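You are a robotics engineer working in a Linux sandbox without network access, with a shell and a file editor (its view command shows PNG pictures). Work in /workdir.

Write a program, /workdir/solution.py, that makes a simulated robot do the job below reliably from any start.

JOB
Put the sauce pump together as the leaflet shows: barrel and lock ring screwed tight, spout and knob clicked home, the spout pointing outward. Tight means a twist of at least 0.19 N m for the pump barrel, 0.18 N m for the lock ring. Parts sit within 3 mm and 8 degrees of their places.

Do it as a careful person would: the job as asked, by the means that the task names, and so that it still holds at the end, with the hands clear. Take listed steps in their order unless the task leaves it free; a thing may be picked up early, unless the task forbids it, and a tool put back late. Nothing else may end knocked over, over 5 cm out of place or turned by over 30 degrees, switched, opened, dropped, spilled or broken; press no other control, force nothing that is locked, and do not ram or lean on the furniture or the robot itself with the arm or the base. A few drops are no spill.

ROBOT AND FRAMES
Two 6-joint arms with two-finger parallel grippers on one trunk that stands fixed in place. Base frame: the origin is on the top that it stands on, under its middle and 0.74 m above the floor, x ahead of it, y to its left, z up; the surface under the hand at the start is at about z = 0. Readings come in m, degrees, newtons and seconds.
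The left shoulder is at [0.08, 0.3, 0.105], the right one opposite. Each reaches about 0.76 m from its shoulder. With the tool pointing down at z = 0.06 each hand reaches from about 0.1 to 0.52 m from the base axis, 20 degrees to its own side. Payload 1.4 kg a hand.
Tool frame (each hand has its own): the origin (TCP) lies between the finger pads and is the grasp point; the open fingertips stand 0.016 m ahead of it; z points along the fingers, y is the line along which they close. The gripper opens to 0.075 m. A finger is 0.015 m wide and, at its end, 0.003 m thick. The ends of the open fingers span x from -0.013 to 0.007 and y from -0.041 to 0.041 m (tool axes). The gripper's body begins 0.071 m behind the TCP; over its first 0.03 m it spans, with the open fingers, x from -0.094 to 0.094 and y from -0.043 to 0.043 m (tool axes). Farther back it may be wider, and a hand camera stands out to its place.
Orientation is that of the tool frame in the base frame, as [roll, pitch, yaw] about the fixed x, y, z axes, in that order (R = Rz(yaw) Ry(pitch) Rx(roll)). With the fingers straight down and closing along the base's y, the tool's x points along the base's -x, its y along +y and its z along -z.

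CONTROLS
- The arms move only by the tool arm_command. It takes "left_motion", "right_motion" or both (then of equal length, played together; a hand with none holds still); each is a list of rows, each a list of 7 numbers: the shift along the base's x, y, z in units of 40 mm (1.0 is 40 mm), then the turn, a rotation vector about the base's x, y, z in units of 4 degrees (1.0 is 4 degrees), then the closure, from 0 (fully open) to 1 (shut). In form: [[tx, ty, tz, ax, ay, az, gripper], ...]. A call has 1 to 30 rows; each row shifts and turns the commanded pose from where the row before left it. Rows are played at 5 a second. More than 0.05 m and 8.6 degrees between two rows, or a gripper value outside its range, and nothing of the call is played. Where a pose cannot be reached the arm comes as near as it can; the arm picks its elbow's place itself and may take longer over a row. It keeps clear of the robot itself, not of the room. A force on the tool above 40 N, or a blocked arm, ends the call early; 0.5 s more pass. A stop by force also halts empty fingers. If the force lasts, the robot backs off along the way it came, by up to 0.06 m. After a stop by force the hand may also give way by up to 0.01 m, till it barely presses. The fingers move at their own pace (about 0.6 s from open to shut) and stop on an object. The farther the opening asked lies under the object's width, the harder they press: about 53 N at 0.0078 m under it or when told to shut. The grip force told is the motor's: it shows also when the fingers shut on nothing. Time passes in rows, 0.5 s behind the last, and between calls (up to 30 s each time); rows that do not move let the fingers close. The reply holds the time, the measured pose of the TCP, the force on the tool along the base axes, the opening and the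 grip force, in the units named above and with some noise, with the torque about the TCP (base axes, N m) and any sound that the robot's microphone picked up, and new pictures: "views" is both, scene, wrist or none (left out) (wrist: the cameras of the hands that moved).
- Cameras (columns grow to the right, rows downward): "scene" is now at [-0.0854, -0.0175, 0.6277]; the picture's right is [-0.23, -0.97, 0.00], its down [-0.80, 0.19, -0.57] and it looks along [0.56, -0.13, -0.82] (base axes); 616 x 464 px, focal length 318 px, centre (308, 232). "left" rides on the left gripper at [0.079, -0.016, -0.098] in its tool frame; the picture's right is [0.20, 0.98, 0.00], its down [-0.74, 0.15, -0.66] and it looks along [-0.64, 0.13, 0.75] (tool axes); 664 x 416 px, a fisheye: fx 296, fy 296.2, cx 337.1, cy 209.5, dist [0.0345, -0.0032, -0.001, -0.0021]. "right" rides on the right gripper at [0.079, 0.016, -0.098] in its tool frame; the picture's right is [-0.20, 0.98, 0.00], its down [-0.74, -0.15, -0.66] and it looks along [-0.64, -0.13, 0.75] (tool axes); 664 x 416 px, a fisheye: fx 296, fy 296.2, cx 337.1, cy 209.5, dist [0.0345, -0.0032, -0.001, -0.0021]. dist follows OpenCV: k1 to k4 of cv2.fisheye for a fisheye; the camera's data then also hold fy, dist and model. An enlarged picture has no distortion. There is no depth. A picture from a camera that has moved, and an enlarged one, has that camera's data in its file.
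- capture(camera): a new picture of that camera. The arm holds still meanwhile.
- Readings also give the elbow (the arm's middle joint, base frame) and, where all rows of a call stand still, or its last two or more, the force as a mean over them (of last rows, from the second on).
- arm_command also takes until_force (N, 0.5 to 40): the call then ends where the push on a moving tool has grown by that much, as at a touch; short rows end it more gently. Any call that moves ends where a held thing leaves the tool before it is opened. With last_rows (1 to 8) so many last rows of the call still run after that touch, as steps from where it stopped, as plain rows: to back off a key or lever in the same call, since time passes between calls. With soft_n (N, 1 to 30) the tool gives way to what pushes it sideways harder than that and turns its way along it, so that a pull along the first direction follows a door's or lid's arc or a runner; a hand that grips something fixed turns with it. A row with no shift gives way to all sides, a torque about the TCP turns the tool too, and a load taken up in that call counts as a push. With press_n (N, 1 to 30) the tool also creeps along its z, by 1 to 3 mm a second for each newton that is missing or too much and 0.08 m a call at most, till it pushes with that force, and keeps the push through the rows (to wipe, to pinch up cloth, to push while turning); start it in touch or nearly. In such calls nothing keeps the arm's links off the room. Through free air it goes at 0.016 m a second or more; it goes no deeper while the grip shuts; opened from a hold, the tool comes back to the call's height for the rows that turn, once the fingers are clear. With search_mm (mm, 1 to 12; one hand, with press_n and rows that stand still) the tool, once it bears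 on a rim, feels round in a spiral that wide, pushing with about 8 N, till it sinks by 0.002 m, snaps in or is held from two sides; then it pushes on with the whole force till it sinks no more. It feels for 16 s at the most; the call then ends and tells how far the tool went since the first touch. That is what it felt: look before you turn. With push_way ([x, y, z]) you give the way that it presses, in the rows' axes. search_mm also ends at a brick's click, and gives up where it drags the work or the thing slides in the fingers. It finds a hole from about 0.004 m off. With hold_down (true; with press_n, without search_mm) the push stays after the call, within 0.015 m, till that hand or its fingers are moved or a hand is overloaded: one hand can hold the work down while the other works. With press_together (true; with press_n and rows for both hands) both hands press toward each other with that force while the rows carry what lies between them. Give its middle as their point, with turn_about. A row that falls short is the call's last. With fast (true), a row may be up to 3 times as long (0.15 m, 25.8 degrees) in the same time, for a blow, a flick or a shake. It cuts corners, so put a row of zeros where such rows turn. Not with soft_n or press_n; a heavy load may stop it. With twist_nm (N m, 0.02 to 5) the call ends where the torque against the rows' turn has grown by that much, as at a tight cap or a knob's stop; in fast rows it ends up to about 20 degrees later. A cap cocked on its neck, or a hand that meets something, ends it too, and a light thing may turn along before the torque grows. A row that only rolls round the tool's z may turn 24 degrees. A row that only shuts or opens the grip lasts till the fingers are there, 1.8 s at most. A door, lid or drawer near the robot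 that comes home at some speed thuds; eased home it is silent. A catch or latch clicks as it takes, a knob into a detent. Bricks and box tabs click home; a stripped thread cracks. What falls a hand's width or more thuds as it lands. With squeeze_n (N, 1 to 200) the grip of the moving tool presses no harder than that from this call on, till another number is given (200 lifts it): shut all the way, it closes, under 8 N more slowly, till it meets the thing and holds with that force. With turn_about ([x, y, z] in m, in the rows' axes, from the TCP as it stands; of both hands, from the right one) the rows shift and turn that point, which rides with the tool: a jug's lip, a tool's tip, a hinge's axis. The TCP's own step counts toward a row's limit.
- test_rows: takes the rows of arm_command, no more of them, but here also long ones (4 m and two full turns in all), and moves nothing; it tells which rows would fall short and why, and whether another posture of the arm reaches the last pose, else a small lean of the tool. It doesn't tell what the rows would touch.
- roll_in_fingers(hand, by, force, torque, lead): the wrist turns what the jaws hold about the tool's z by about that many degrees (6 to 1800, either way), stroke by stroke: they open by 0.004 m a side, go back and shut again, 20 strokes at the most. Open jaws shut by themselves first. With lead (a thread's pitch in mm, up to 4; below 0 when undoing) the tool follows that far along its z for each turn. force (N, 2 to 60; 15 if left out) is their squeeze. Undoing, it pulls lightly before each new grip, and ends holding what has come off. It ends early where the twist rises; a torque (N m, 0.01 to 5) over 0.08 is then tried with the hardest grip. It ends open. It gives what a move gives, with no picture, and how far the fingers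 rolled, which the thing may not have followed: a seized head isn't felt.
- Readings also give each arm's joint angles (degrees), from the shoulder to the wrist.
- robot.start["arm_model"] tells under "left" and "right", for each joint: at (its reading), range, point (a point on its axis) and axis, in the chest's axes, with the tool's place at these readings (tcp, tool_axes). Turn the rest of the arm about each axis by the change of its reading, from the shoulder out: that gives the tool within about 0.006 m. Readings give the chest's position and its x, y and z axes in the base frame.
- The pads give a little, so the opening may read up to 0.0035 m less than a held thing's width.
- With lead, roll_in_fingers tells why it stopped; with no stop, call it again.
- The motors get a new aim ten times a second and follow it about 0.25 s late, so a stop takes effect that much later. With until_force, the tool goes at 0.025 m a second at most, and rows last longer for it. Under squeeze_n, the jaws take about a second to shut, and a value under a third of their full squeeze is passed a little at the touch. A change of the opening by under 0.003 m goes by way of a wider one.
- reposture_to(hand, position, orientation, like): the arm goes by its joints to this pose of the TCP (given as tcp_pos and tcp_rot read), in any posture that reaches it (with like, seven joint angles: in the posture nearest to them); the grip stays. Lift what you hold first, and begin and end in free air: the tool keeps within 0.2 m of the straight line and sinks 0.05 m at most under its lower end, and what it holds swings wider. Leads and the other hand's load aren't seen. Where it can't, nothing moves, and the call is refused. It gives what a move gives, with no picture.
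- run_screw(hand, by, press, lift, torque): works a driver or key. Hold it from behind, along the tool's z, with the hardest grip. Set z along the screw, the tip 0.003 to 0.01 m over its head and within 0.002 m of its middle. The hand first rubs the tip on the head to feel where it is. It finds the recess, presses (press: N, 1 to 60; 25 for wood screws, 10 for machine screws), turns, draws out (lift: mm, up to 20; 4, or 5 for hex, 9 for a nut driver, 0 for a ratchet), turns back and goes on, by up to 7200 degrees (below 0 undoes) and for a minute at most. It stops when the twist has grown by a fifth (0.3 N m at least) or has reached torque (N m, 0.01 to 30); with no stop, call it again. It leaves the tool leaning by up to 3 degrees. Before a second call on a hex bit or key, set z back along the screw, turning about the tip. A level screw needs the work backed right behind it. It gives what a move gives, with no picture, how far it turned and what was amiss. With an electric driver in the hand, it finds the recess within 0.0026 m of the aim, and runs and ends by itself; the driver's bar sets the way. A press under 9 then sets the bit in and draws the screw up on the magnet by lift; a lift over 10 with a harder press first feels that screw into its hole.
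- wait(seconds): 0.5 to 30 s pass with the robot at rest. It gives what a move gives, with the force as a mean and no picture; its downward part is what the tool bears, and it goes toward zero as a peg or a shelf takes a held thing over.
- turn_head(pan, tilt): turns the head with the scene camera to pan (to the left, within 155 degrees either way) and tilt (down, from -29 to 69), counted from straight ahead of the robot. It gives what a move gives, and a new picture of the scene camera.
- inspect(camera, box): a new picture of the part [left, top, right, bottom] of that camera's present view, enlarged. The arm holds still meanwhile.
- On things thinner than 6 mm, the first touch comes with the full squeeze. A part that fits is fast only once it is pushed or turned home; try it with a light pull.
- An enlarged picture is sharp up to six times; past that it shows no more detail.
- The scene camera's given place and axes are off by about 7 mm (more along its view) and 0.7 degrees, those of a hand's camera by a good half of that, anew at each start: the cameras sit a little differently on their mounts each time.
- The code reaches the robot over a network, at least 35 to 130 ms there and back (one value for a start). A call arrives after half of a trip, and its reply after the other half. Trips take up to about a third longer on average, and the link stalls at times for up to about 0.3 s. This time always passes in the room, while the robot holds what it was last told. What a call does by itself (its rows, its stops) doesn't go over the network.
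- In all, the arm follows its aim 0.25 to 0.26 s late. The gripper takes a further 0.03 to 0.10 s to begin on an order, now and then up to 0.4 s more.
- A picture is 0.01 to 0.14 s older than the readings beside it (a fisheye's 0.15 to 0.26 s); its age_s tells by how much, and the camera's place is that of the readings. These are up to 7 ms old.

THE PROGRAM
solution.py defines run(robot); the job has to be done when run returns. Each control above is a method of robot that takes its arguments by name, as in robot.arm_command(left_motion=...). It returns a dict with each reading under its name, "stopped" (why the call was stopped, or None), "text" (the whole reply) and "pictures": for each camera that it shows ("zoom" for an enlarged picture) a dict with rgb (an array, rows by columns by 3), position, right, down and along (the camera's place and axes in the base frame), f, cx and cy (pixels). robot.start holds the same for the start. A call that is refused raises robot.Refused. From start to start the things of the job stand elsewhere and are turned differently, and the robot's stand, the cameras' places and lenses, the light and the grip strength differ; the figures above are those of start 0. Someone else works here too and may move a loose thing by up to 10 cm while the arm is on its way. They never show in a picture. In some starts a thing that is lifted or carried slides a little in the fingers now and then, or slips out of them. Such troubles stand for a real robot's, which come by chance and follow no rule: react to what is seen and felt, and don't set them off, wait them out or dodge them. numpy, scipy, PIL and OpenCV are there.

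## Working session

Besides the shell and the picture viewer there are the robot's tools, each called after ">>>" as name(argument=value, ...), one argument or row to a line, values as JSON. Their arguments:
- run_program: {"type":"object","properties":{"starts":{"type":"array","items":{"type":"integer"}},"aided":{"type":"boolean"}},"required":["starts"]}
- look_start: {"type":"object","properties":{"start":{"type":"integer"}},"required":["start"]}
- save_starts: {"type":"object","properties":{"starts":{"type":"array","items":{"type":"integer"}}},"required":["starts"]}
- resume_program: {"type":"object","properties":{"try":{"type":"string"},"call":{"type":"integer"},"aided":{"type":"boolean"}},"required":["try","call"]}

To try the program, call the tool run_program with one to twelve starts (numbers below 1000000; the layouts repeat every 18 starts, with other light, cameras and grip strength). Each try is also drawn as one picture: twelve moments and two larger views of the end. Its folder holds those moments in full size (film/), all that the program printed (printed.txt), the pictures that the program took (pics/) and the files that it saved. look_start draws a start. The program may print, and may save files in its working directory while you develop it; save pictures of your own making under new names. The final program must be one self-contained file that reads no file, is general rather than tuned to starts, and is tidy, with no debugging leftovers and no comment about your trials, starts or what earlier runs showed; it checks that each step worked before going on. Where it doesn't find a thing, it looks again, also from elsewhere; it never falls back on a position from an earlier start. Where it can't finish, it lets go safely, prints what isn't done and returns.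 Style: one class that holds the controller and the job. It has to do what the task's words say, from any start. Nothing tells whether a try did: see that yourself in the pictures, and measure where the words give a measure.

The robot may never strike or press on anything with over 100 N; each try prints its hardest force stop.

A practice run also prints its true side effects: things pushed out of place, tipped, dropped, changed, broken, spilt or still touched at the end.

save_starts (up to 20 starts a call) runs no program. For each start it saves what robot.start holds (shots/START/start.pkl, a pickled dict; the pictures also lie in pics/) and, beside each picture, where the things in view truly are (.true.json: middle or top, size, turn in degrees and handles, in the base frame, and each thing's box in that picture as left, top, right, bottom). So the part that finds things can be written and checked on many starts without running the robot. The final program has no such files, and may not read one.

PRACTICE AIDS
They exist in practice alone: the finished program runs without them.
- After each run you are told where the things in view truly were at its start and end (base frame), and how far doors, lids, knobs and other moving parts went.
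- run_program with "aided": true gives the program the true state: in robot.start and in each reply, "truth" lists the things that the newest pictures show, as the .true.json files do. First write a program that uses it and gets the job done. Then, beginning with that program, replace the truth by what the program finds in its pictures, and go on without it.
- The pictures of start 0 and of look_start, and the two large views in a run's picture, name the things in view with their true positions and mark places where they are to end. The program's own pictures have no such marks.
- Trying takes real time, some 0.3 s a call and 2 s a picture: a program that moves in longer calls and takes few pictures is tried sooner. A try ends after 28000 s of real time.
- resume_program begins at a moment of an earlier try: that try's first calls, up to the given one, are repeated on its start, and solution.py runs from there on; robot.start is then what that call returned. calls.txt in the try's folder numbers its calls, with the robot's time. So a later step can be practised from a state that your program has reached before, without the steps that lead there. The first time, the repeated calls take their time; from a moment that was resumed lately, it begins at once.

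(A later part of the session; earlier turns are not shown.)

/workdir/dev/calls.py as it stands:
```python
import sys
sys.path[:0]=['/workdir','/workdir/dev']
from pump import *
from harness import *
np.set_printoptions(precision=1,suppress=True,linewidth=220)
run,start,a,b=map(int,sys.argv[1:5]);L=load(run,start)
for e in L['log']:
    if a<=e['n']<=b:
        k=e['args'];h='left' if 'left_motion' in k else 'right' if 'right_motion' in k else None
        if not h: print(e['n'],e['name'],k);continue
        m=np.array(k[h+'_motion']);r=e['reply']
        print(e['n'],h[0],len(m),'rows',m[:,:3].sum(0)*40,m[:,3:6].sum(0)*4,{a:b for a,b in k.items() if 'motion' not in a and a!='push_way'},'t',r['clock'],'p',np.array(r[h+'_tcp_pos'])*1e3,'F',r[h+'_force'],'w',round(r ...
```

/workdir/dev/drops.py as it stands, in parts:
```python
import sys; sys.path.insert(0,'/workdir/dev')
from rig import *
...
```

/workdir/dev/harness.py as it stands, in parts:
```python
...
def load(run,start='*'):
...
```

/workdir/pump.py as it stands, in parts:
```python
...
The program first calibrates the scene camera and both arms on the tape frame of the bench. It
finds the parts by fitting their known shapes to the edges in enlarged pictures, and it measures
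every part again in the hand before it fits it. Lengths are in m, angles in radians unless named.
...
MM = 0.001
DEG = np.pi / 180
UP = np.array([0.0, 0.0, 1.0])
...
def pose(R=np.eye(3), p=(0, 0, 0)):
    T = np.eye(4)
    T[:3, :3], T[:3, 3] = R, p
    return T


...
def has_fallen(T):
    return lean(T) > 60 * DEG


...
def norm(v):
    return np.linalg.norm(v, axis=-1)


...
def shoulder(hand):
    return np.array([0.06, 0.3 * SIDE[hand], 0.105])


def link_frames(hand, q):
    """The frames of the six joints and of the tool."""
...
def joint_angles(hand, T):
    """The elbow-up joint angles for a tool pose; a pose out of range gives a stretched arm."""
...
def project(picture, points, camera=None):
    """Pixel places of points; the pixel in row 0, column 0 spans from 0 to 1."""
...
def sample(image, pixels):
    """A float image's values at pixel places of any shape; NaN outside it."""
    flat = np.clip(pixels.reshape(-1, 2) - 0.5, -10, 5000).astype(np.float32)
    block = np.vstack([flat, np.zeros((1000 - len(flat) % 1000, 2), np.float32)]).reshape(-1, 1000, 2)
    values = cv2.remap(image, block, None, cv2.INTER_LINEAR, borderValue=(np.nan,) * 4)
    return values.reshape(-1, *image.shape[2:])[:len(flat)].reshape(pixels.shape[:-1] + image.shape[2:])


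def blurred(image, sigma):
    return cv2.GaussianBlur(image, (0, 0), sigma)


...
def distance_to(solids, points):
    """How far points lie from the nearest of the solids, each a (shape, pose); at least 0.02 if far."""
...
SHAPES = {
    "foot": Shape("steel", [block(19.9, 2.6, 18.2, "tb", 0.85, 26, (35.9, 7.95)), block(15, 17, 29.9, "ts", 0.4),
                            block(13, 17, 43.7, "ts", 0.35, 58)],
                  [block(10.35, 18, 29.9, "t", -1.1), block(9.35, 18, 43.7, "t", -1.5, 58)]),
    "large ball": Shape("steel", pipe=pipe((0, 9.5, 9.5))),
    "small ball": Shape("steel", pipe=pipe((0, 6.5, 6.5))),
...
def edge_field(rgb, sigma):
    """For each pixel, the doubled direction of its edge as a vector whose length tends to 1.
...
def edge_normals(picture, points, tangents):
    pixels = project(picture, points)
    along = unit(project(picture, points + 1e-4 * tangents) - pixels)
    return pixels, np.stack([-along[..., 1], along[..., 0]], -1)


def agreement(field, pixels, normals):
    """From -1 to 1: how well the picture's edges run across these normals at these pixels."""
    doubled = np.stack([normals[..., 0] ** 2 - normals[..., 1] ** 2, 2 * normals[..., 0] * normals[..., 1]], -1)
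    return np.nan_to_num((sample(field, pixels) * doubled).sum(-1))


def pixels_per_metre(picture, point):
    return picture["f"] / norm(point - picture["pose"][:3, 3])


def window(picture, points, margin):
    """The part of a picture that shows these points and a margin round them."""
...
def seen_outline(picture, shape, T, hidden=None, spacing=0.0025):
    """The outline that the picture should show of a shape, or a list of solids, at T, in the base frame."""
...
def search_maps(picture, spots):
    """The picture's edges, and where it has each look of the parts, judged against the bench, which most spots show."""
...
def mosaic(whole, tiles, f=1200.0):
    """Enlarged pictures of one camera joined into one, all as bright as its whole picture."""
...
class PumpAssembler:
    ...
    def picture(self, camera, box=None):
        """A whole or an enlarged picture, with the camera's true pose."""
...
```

View /workdir/tmp/a.png

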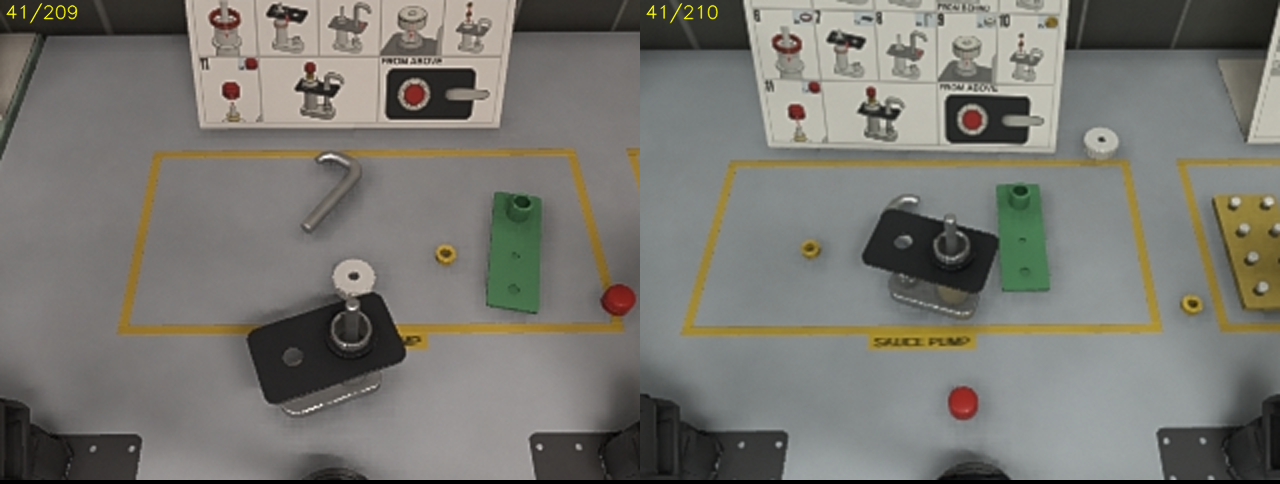

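```bash
cd /workdir && cp -r src old/src_041 && cat dev/ed.py && cat dev/harness.py && cat > dev/t_sides.py <<'EOF'
"""offline: flank scores of fallen fits logged in runs"""
import sys,re,glob;sys.path[:0]=['/workdir','/workdir/dev']
from pump import *
from harness import *
np.set_printoptions(precision=2,suppress=True)
def sides(p,shape,T,hidden):
    pts,tan=seen_outline(p,shape,T,hidden)
    if len(pts)<12: return None
    p=window(p,pts,.01);sigma=max(1.,.2*MM*pixels_per_metre(p,pts.mean(0)))
    a=agreement(blurred(edge_field(p['rgb'],sigma),sigma/2),*edge_normals(p,pts,tan))
    side=(pts-T[:3,3])@np.cross(T[:3,2],p['pose'][:3,3]-T[:3,3])>0
    return np.array([a.mean(),a[side].mean(),a[~side].mean(),side.sum(),(~side).sum()])
for rs in sys.argv[1:]:
    run,start=map(int,rs.split('/'));L=load(run,start);done=set()
    ex=L['extra'];ns=sorted(ex);es={e['n']:e for e in L['log']}
    for n in ns:
        x=ex[n]
        for name,T in x['parts'].items():
            if has_fallen(T) and (name,*np.round(T[:2,3]*200)) not in done:
                done.add((name,*np.round(T[:2,3]*200)))
                m=max(k for k in ns if k<n);e=es[m];solids=[(SHAPES[k],U) for k,U in ex[m]['parts'].items() if k!=name]
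                k=m
                while es[k]['args']['camera']=='scene' and es[k]['name']!='capture' and k-1 in es and es[k-1]['reply']['pictures']: k-=1
                if es[k]['name']=='capture' and es[k]['args']['camera']=='scene' and k+12 in ex:
                    ps=[dict(picture(L,es[i]),pose=ex[i]['pose']) for i in range(k,k+13)];p=mosaic(ps[0],ps[1:]);cam='mosaic'
                else: p=dict(picture(L,e),pose=ex[m]['pose']);cam=e['args']['camera']
                print(rs,n,name,cam,T[:2,3]*1e3,sides(p,SHAPES[name],T,lambda q:distance_to(solids,q)),flush=True)
EOF
python3 dev/t_sides.py 41/206 41/207 41/208 41/209 41/210 41/211 40/200 40/201 40/202 40/203 40/204 40/205 2>&1 | grep -v Warn | head -70
```

```text
def sub(f,a,b,n=1):
    s=open(f).read();assert s.count(a)==n,(f,a,s.count(a));open(f,'w').write(s.replace(a,b))
def between(f,a,b,new):
    s=open(f).read();i=s.index(a);j=s.index(b,i) if b else len(s);open(f,'w').write(s[:i]+new+s[j:])
G,C2,S,PA,V,P,C,H,F,J=[f'/workdir/src/{n}.py' for n in ('10_geometry','20_calibration','30_shapes','35_parts','40_vision','50_planning','60_controller','70_handling','80_fitting','90_job')]
"""dev only: logs calls (without pixels) so that runs can be studied offline"""
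import os, pickle, json, glob, numpy as np
class Logged:
    def __init__(s,robot,first=0):
        s._r=robot;s.start=robot.start;s.Refused=robot.Refused;s.log=[];s.n=first;s.tag='';s.extra={}
    def __getattr__(s,name):
        f=getattr(s._r,name)
        def g(**k):
            s.n+=1
            r=f(**k)
            e={a:b for a,b in r.items() if a!='pictures'}
            e['pictures']={c:{a:b for a,b in p.items() if a!='rgb'} for c,p in r.get('pictures',{}).items()}
            s.log.append(dict(n=s.n,name=name,args=k,tag=s.tag,reply=e))
            return r
        return g
    def save(s):
        pickle.dump(dict(log=s.log,extra=s.extra,start={a:b for a,b in s.start.items() if a!='pictures'}),open('log.pkl','wb'))
def rundir(run,start='*'): return glob.glob(f'/workdir/runs/{run:03d}_start{start}')[0]
def load(run,start='*'):
    L=pickle.load(open(rundir(run,start)+'/log.pkl','rb'));L['dir']=rundir(run,start);state=L['start']
    for e in L['log']:
        if 'clock' in e['reply']: state=e['reply']
        e['state']=state
    fs=sorted((f for f in glob.glob(L['dir']+'/pics/*.png') if not os.path.basename(f).startswith('000_')),key=lambda f:int(os.path.basename(f).split('_')[0]))
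    es=[e for e in L['log'] if e['reply']['pictures']]
    if len(fs)!=len(es): print('picture count differs',len(fs),len(es))
    for e,f in zip(es[::-1],fs[::-1]): e['file']=f
    return L
def picture(L,e):
    from PIL import Image
    (c,p),=e['reply']['pictures'].items();p=dict(p)
    p['rgb']=np.array(Image.open(e['file']).convert('RGB')).astype(np.float32)
    return p
def pictures(L,prefix=''):
    return [(e,picture(L,e)) for e in L['log'] if e['reply']['pictures'] and e['tag'].startswith(prefix)]
41/207 362 spring mosaic [110.98 -28.74] [  0.44   0.47   0.42 192.   192.  ]
41/207 398 spring right [110.91 -26.57] [  0.03  -0.02   0.06  84.   123.  ]
41/207 401 spring right [112.52 -27.95] [  0.53   0.54   0.52 192.   192.  ]
41/207 431 spring right [113.21 -26.51] [  0.6   0.6   0.6 192.  192. ]
41/207 638 spout mosaic [ 330.1  -271.49] [ 0.67  0.53  0.75 41.   77.  ]
41/207 662 spout right [ 281.57 -102.17] [ 0.2   0.16  0.22 56.   94.  ]
41/207 669 spout right [ 282.43 -104.48] [ 0.7   0.8   0.65 56.   95.  ]
41/209 633 spout left [203.92  -8.06] [ 0.46  0.59  0.32 52.   48.  ]
41/210 437 plunger mosaic [249.43 345.34] [ 0.65  0.64  0.67 97.   97.  ]
41/210 515 plunger left [403.16 134.3 ] [-0.02 -0.03 -0.01 78.   73.  ]
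41/210 522 plunger left [402.17 133.54] [ 0.51  0.59  0.43 96.   92.  ]
41/210 744 spout mosaic [375.13 -26.58] [ 0.49 -0.01  0.78 30.   51.  ]
41/210 894 spout mosaic [481.81 -86.86] [ 0.46  0.5   0.44 52.   91.  ]
41/211 269 barrel mosaic [183.33 102.06] [  0.52   0.56   0.49 169.   166.  ]
41/211 317 barrel left [255.96 159.99] [  0.27   0.24   0.31 153.   154.  ]
41/211 566 plunger mosaic [371.49 178.51] [ 0.66  0.49  0.83 86.   89.  ]
41/211 590 plunger left [304.98 141.16] [ 0.18  0.13  0.23 80.   81.  ]
41/211 594 plunger left [303.88 142.86] [ 0.64  0.75  0.53 82.   84.  ]
41/211 805 spout mosaic [ 365.06 -215.83] [ 0.55  0.25  0.76 52.   70.  ]
41/211 827 spout right [ 189.18 -183.56] [ 0.23  0.6   0.02 52.   91.  ]
41/211 834 spout right [ 194.66 -183.17] [ 0.71  0.84  0.64 52.   91.  ]
41/211 864 spout left [ 190.39 -180.35] [-0.02 -0.   -0.03 48.   47.  ]
41/211 880 spout mosaic [ 528.14 -252.27] [ 0.47  0.62  0.23 86.   53.  ]
41/211 902 spout mosaic [ 340.45 -415.96] [ 0.51  0.34  0.79 93.   56.  ]
40/200 278 barrel mosaic [255.46 103.98] [  0.6    0.67   0.54 112.   115.  ]
40/200 490 spring mosaic [179.14 -75.11] [  0.56   0.58   0.54 192.   192.  ]
40/201 380 spring mosaic [225.45  44.78] [  0.49   0.45   0.52 192.   192.  ]
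40/205 524 spout mosaic [340.53 -97.72] [ 0.68  0.63  0.71 56.   95.  ]
```

```bash
cd /workdir && grep -h "^\[18\]   fit spout" runs/03[6-9]_*/log.txt runs/04*/log.txt | awk '{print $4}' | paste - - | awk '{print ($1>$2)?$1:$2}' | sort -n | head -5 | tr '\n' ' '; echo; cat > dev/t_fresh.py <<'EOF'
"""offline: fresh-edge map: run/start/call/x/y"""
import sys,time;sys.path[:0]=['/workdir','/workdir/dev']
from pump import *
from harness import *
def mos(L,n):
    es=[e for e in L['log'] if e['n']>n and e['reply']['pictures']];i=next(i for i,e in enumerate(es) if e['name']=='capture' and e['args']['camera']=='scene');es=es[i:i+13]
    cam=pickle.load(open(L['dir']+'/cp_lay_foot.pkl','rb'))[1]
    ps=[dict(picture(L,e),pose=cam['scene_camera']) for e in es];return mosaic(ps[0],ps[1:]),cam,es[0]
if __name__=='__main__':
  ims=[]
  for a in sys.argv[1:]:
    run,start,n,x,y=map(int,a.split('/'));L=load(run,start)
    m0,st,_=mos(L,0);m1,_,_=mos(L,n);spots=st['spots']
    s0,s1=(norm(search_maps(m,spots)[0]) for m in (m0,m1))
    mm=MM*pixels_per_metre(m1,spots.mean(0));f=blurred(np.maximum(s1-1.3*s0,0),7*mm)
    v=sample(f,project(m1,spots+UP*.008));print(a,'at true',sample(f,project(m1,np.array([[x*MM,y*MM,.008]]))),[(t,int((v>t).sum())) for t in (.01,.02,.03,.05)],len(spots),flush=True)
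    im=m1['rgb'].copy();im[...,0]+=(f>.02)*60;im[...,1]+=(f>.04)*60;ims.append(cv2.resize(im.clip(0,255).astype(np.uint8),(768,424),interpolation=cv2.INTER_AREA))
  ims+=[0*ims[0]]*(len(ims)%2)
  cv2.imwrite('/workdir/tmp/a.png',np.vstack([np.hstack(ims[i:i+2]) for i in range(0,len(ims),2)])[...,::-1])
EOF
python3 dev/t_fresh.py 41/209/597/418/20 41/207/345/111/-28 41/211/250/183/102 41/210/420/249/345
```

```text
0.63 0.65 0.68 0.68 0.72 
41/209/597/418/20 at true [0.02651566] [(0.01, 25514), (0.02, 19559), (0.03, 16708), (0.05, 12914)] 160508
41/207/345/111/-28 at true [0.25541374] [(0.01, 10357), (0.02, 5398), (0.03, 4635), (0.05, 3961)] 144399
41/211/250/183/102 at true [0.02883986] [(0.01, 14803), (0.02, 9516), (0.03, 8138), (0.05, 6491)] 160568
41/210/420/249/345 at true [0.36053407] [(0.01, 10465), (0.02, 8334), (0.03, 7415), (0.05, 6236)] 146533
```

View /workdir/tmp/a.png

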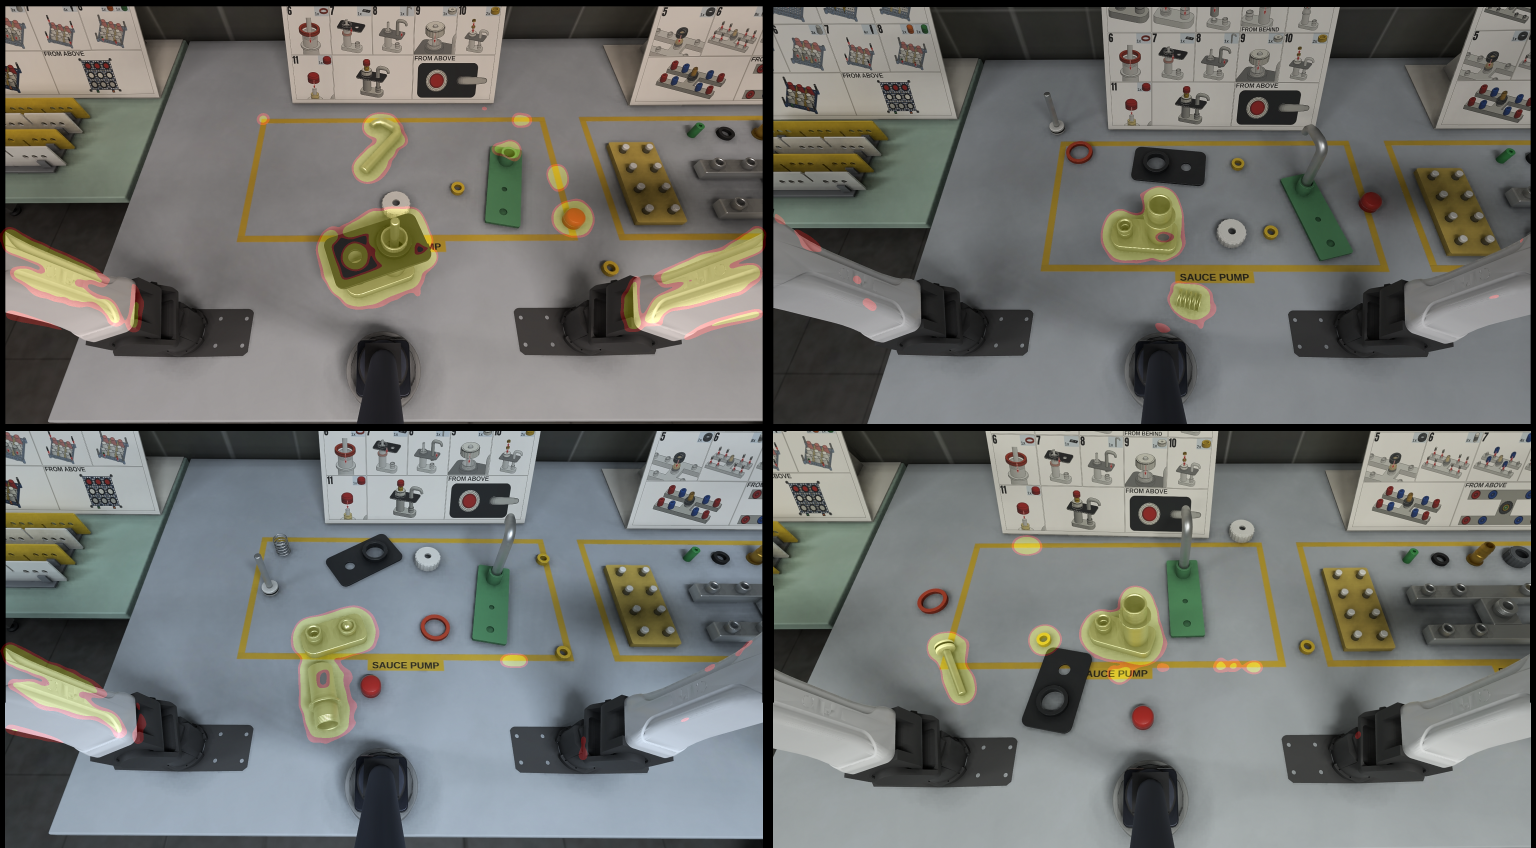

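```bash
cd /workdir && awk -F'[][]' '$2>=362 && $2<=445' runs/041_start207/log.txt | grep -v "find \|pump 0" | cut -c1-210 | head -40; python3 dev/calls.py 41 207 364 400 | cut -c1-230
```

```text
[363] PICK spring right tilt 32 merit 2.6 at [110.98 -28.74]
[368]   fit spring 0.51 at [110.91 -26.57  13.87] d [-0.06  2.17  0.04] w [ 0.65  2.51 -0.11]
[375]   fit spring 0.70 at [111.17 -27.01  44.82] d [ 0.06  0.31 -0.02] w [ 0.55 -0.15 -0.02]
[375] SETDOWN merit 0.8 to [ 150. -120.    0.] tilt 58 q [117.19   0.03 153.17  48.99  53.83 -63.51]
[379]   fit spring 0.67 at [ 151.5  -117.56   62.08] d [0.79 0.14 0.03] w [ 0.21 -0.97 -0.02]
[388]   fit spring 0.67 at [ 151.98 -117.77   61.8 ] d [0.27 0.01 0.1 ] w [ 0.1  -0.64 -0.01]
[388] TROUBLE something lies under the spring ['install', 'insert', 'insert', 'fetch', 'set_aside', 'carry', 'set_down', 'set_down', 'touch_down']
[388] SETDOWN merit 2.6 to [110.91 -26.57  13.87] tilt 32 q [ 79.25 -21.04 148.72  21.15   0.36   5.01]
[392]   fit spring 0.71 at [110.55 -25.12  45.4 ] d [0.09 0.1  1.05] w [ 1.66 -0.44 -0.05]
[398]   fit spring 0.53 at [112.52 -27.95  13.8 ] d [ 1.61 -1.38 -0.07] w [2.31 8.59 0.43]
[413]   fit spout 0.77 at [ 317.45 -263.51    3.93] d [ 0.22  0.55 -0.07] w [-0.3   0.21 -0.83]
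[413]   fit spout 0.77 at [ 317.45 -263.51    3.93] d [ 0.22  0.55 -0.07] w [-0.3   0.21 -0.83]
[415] PICK spring right tilt 40 merit 1.4 at [113.41 -28.38]
[420]   fit spring 0.60 at [113.21 -26.51  13.9 ] d [-0.2   1.86  0.07] w [-2.03 -7.34 -0.1 ]
[427] TROUBLE something is in the way of the right hand ['install', 'insert', 'insert', 'fetch', 'set_aside', 'carry', 'pick', 'pick', 'reach']
[443]   fit spout 0.77 at [ 317.44 -263.53    3.93] d [ 0.21  0.54 -0.07] w [-0.3   0.21 -0.82]
[443]   fit spout 0.77 at [ 317.44 -263.53    3.93] d [ 0.21  0.54 -0.07] w [-0.3   0.21 -0.82]
[445] PICK spring right tilt 24 merit 0.5 at [113.37 -28.36]
364 r 1 rows [0. 0. 0.] [0. 0. 0.] {} t 681.1 p [ -27.1 -625.9  245.7] F [-0.9, -1.2, 1.4] w 44.1 q [-104.8, 7.8, 0.0, 68.4, 79.8, 90.3, 0.4] None
365 r 30 rows [347.6 409.8 -51.2] [ -1.9  -3.6 120.1] {} t 688.2 p [ 320.6 -216.7  195.4] F [1.1, 1.0, 2.0] w 44.1 q [17.0, -14.4, 0.0, 102.8, 63.1, 89.5, 2.5] None
366 r 21 rows [-217.4  152.7 -141.2] [ 2.2 -1.  60.1] {} t 693.0 p [103.2 -63.1  55.3] F [0.3, 0.5, 0.7] w 44.1 q [78.7, -24.9, 0.0, 142.7, 31.0, 89.8, 4.5] None
367 r 1 rows [0. 0. 0.] [0. 0. 0.] {} t 693.8 p [103.2 -63.1  55.2] F [-0.3, -0.4, 0.4] w 44.1 q [78.7, -24.9, 0.0, 142.7, 31.0, 89.8, 4.5] None
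368 inspect {'camera': 'right', 'box': [279, 81, 390, 185]}
369 r 1 rows [-0.3  1.9 -1.8] [-0.1 -0.3 -0.1] {} t 695.3 p [102.8 -61.2  52.8] F [0.1, -0.8, 0.1] w 44.1 q [79.3, -24.2, 0.0, 142.8, 30.2, 90.4, 4.7] None
370 r 7 rows [ -0.3   0.1 -32. ] [ 0.   0.2 -0.3] {'until_force': 15} t 697.2 p [103.3 -61.9  22.4] F [0.1, 0.2, 0.4] w 44.1 q [79.2, -21.5, 0.0, 148.6, 21.7, 90.4, 4.7] None
371 r 1 rows [-0.8  0.8 -1.6] [ 0.   0.2 -0.2] {'until_force': 15} t 698.0 p [102.8 -61.5  21.4] F [0.6, 0.1, 0.9] w 44.1 q [79.3, -21.2, 0.0, 148.7, 21.4, 90.4, 4.7] None
372 r 1 rows [0. 0. 0.] [0. 0. 0.] {'squeeze_n': 25} t 699.4 p [103.2 -61.9  21.4] F [0.2, 0.9, -0.9] w 27.1 q [79.0, -21.2, 0.0, 148.7, 21.5, 90.2, 4.8] None
373 r 2 rows [0. 0. 0.] [0. 0. 0.] {} t 700.4 p [103.1 -61.9  21.4] F [-0.2, -0.2, 0.4] w 27.1 q [79.0, -21.2, 0.0, 148.7, 21.5, 90.2, 4.7] None
374 r 6 rows [ 0.5 -0.4 32.2] [-0.  0.  0.] {} t 702.1 p [103.  -62.6  52.4] F [-0.4, 1.2, -0.8] w 27.1 q [79.0, -24.4, 0.0, 142.9, 30.4, 90.1, 4.7] None
375 inspect {'camera': 'right', 'box': [287, 142, 397, 245]}
376 r 30 rows [ 49.1 -50.9 100.1] [-85.7 -60.5  78. ] {} t 710.1 p [ 152.9 -112.8  153.3] F [0.8, -0.3, 0.7] w 27.1 q [112.8, -14.9, 0.0, 136.5, 73.6, 144.2, -63.5] None
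377 r 4 rows [ -3.1 -14.1 -65.1] [-6.1 -2.4  4.3] {} t 711.3 p [ 149.5 -125.9   94.3] F [0.4, 1.0, 0.0] w 27.1 q [116.4, -8.7, 0.0, 148.3, 61.3, 143.9, -63.7] None
378 r 1 rows [0. 0. 0.] [0. 0. 0.] {} t 712.1 p [ 149.5 -125.9   94.3] F [-1.5, 0.0, 0.3] w 27.1 q [116.4, -8.7, 0.0, 148.3, 61.3, 143.9, -63.7] None
379 inspect {'camera': 'right', 'box': [287, 142, 398, 245]}
380 r 7 rows [ -2.3  -1.9 -34.4] [-1.  -0.5  0.8] {'until_force': 15} t 713.9 p [ 149.5 -126.    94.3] F [0.7, -0.1, 0.9] w 27.1 q [116.4, -8.7, 0.0, 148.3, 61.3, 143.9, -63.7] None
381 r 7 rows [ -2.3  -1.8 -34.4] [-1.  -0.5  0.7] {'until_force': 15} t 714.6 p [ 149.6 -126.    93.8] F [-0.4, 0.2, -0.5] w 27.1 q [116.3, -8.6, 0.0, 148.4, 61.2, 143.9, -63.7] None
382 r 7 rows [ -2.4  -1.8 -33.9] [-1.  -0.5  0.8] {'until_force': 15} t 715.4 p [ 149.6 -126.    93.8] F [0.5, 0.2, 1.1] w 27.1 q [116.3, -8.6, 0.0, 148.4, 61.2, 143.9, -63.7] None
383 r 7 rows [ -2.4  -1.8 -33.9] [-1.  -0.5  0.8] {'until_force': 15} t 716.2 p [ 149.6 -126.    93.8] F [-0.4, -0.5, 1.1] w 27.1 q [116.3, -8.6, 0.0, 148.4, 61.2, 143.9, -63.7] None
384 r 7 rows [ -2.4  -1.8 -33.9] [-1.  -0.5  0.8] {'until_force': 15} t 716.9 p [ 149.7 -126.    94. ] F [1.1, -0.6, 0.6] w 27.1 q [116.3, -8.6, 0.0, 148.4, 61.2, 143.9, -63.7] None
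385 r 7 rows [ -2.5  -1.8 -34.1] [-1.  -0.5  0.8] {'until_force': 15} t 717.7 p [ 149.7 -126.    94. ] F [0.0, -0.3, 0.8] w 27.1 q [116.3, -8.6, 0.0, 148.4, 61.2, 143.9, -63.7] None
386 r 30 rows [ -1.9  -1.3 -29.4] [-0.7 -0.3  0.5] {'until_force': 8} t 724.3 p [ 149.7 -126.1   94. ] F [0.0, -0.3, 0.4] w 27.1 q [116.3, -8.6, 0.0, 148.4, 61.2, 143.9, -63.8] None
387 r 13 rows [ -0.7  -0.5 -10.8] [-0.3 -0.1  0.2] {'until_force': 8} t 727.5 p [ 149.7 -126.1   93.9] F [-0.2, 0.2, 0.0] w 27.1 q [116.3, -8.6, 0.0, 148.4, 61.2, 143.9, -63.8] None
388 inspect {'camera': 'right', 'box': [287, 141, 397, 243]}
389 r 30 rows [-36.3  70.1   1.6] [ 92.5  53.7 -88.1] {} t 735.2 p [113.9 -56.   94.6] F [0.9, 0.8, 1.7] w 27.1 q [76.8, -24.2, 0.0, 133.2, 39.9, 90.2, 5.3] None
390 r 3 rows [-10.5  -5.2 -42.1] [-0.2 -0.2  2.7] {} t 736.3 p [102.5 -60.7  53.1] F [0.2, -0.9, 1.6] w 27.1 q [79.3, -24.0, 0.0, 142.6, 30.3, 90.4, 5.0] None
391 r 1 rows [0. 0. 0.] [0. 0. 0.] {} t 737.1 p [102.4 -60.7  53. ] F [0.5, -0.9, 0.8] w 27.1 q [79.3, -24.0, 0.0, 142.6, 30.3, 90.4, 5.0] None
392 inspect {'camera': 'right', 'box': [287, 141, 397, 243]}
393 r 6 rows [ -0.   -1.3 -26.1] [ 0.1  0.  -0.1] {'until_force': 15} t 739.6 p [102.6 -62.2  26.8] F [1.1, 0.1, 1.3] w 27.1 q [79.3, -21.9, 0.0, 147.7, 23.2, 90.4, 4.9] None
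394 r 1 rows [-0.2  0.2  0.1] [ 0.2  0.1 -0. ] {'until_force': 15} t 740.4 p [102.6 -62.2  26.7] F [0.3, -0.2, 0.7] w 27.1 q [79.3, -21.9, 0.0, 147.7, 23.2, 90.4, 4.9] None
395 r 8 rows [-0.2  0.1 -5.9] [ 0.2  0.1 -0.1] {'until_force': 8} t 742.5 p [101.5 -62.4  21.5] F [1.0, 0.7, 1.1] w 27.1 q [79.4, -21.5, 0.0, 148.8, 21.5, 90.4, 5.1] None
396 r 1 rows [0. 0. 0.] [0. 0. 0.] {} t 743.5 p [101.5 -62.2  21.1] F [0.0, -1.1, -0.2] w 44.5 q [79.5, -21.3, 0.0, 148.8, 21.5, 90.5, 5.1] None
397 r 6 rows [ 0.4 -0.1 32.3] [-0.  0.  0.] {} t 745.2 p [102.8 -61.1  53.8] F [0.9, 0.2, -0.8] w 44.5 q [79.2, -24.3, 0.0, 142.6, 30.4, 90.4, 4.9] None
398 inspect {'camera': 'right', 'box': [279, 84, 390, 188]}
399 r 30 rows [ 230.5 -355.2  163.1] [ -2.5   2.7 -99.9] {} t 753.0 p [ 332.5 -417.6  217.2] F [-2.3, 1.1, -2.1] w 44.5 q [-23.7, -7.2, 0.0, 91.5, 68.1, 89.9, 1.7] None
400 r 21 rows [-360.7 -209.7   29.6] [  2.3   2.  -79.8] {} t 757.8 p [ -28.1 -625.9  247.9] F [-0.4, -1.0, 0.8] w 44.5 q [-105.3, 7.8, 0.0, 67.9, 79.9, 89.7, -0.1] None
```

```bash
cd /workdir && python3 - <<'EOF' 2>&1 | cut -c1-330 | head -40
import sys;sys.path[:0]=['/workdir','/workdir/dev']
from harness import *
from pump import *
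np.set_printoptions(precision=0,suppress=True,linewidth=200)
import glob,collections
seen=0
for d in sorted(glob.glob('runs/03[6-9]_*')+glob.glob('runs/04*')):
    try: L=pickle.load(open(d+'/log.pkl','rb'))
    except Exception: continue
    last=-9
    for e in L['log']:
        if e['name']!='arm_command': continue
        t=[l for l in e['reply']['text'].split('\n') if not l.startswith(('left_','right_','clock','chest','head','truth','heard','stopped')) and 'joints allow' not in l and l.strip()]
        t=[l for l in t if 'short' in l or 'reach' in l or 'itself' in l or 'near' in l]
        if t and e['n']-last>12:
            h='left' if 'left_motion' in e['args'] else 'right';r=e['reply']
            T=pose(Rotation.from_euler("xyz",r[h+"_tcp_rot"],degrees=True).as_matrix(),r[h+"_tcp_pos"]);q=joint_angles(h,T);F=link_frames(h,q)
            print(d[5:],e['n'],h[0],q/DEG,'wrist',(F[4][:3,3]-shoulder(h))*1e3,t[0][:190])
        if t: last=e['n']
EOF
```

```text
036_start0 441 l [ -56.    3.   88.   88.    5. -109.] wrist [ 158. -231.  245.] left hand out of reach, approached as far as the arm can: row 10 (row 10: joint 4 at its end (1 is at the shoulder); short by 0.007 m and 0.0 degrees)
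039_start100 200 r [54. 33. 50. 88.  1. 23.] wrist [239. 334. 241.] right hand out of reach, approached as far as the arm can: row 23 (row 23: joint 4 at its end (1 is at the shoulder); short by 0.011 m and 3.0 degrees)
039_start102 184 l [-61.  28.  62.  88.  -0.   6.] wrist [ 189. -344.  219.] left hand out of reach, approached as far as the arm can: row 11 (row 11: joint 4 at its end (1 is at the shoulder); short by 0.009 m and 2.0 degrees)
041_start207 377 r [116.  -9. 148.  61.  54. -64.] wrist [-70. 142.  44.] right hand out of reach, approached as far as the arm can: row 3 (row 3: the arm would meet the robot's body; short by 0.005 m and 1.0 degrees)
041_start207 422 r [ 80. -31. 152.  20.   2.   5.] wrist [ 31. 170.  94.] right hand out of reach, approached as far as the arm can: row 4 (row 4: the arm would meet the robot's body; short by 0.004 m and 0.0 degrees)
041_start208 167 r [65. 42. 38. 88.  1.  9.] wrist [189. 402. 223.] right hand out of reach, approached as far as the arm can: row 23 (row 23: joint 4 at its end (1 is at the shoulder); short by 0.019 m and 4.0 degrees)
041_start208 621 r [-15. -40. 150.  60.  13.  42.] wrist [112. -30. 103.] right hand out of reach, approached as far as the arm can: row 5 (row 5: the arm would meet the robot's body; short by 0.004 m and 0.0 degrees)
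041_start209 551 l [-39.  55.  26.  86. -17. -71.] wrist [ 378. -301.  183.] left hand out of reach, approached as far as the arm can: row 6 (row 6: joint 4 at its end (1 is at the shoulder); short by 0.023 m and 1.0 degrees)
041_start211 339 l [-25. -52. 151.  30.   3.   0.] wrist [109. -51. 136.] left hand out of reach, approached as far as the arm can: row 6 (row 6: the arm would meet the robot's body; short by 0.005 m and 0.0 degrees)
041_start211 766 r [ 56.  31.  43.  85. -12. -23.] wrist [225. 334. 280.] right hand out of reach, approached as far as the arm can: row 1 (row 1: joint 4 at its end (1 is at the shoulder); short by 0.007 m and 0.0 degrees)
041_start211 848 l [-40.  60.  40.  87.  58. -91.] wrist [ 377. -313.   80.] left hand out of reach, approached as far as the arm can: row 3 (row 3: joint 4 at its end (1 is at the shoulder); short by 0.004 m and 2.0 degrees)
```

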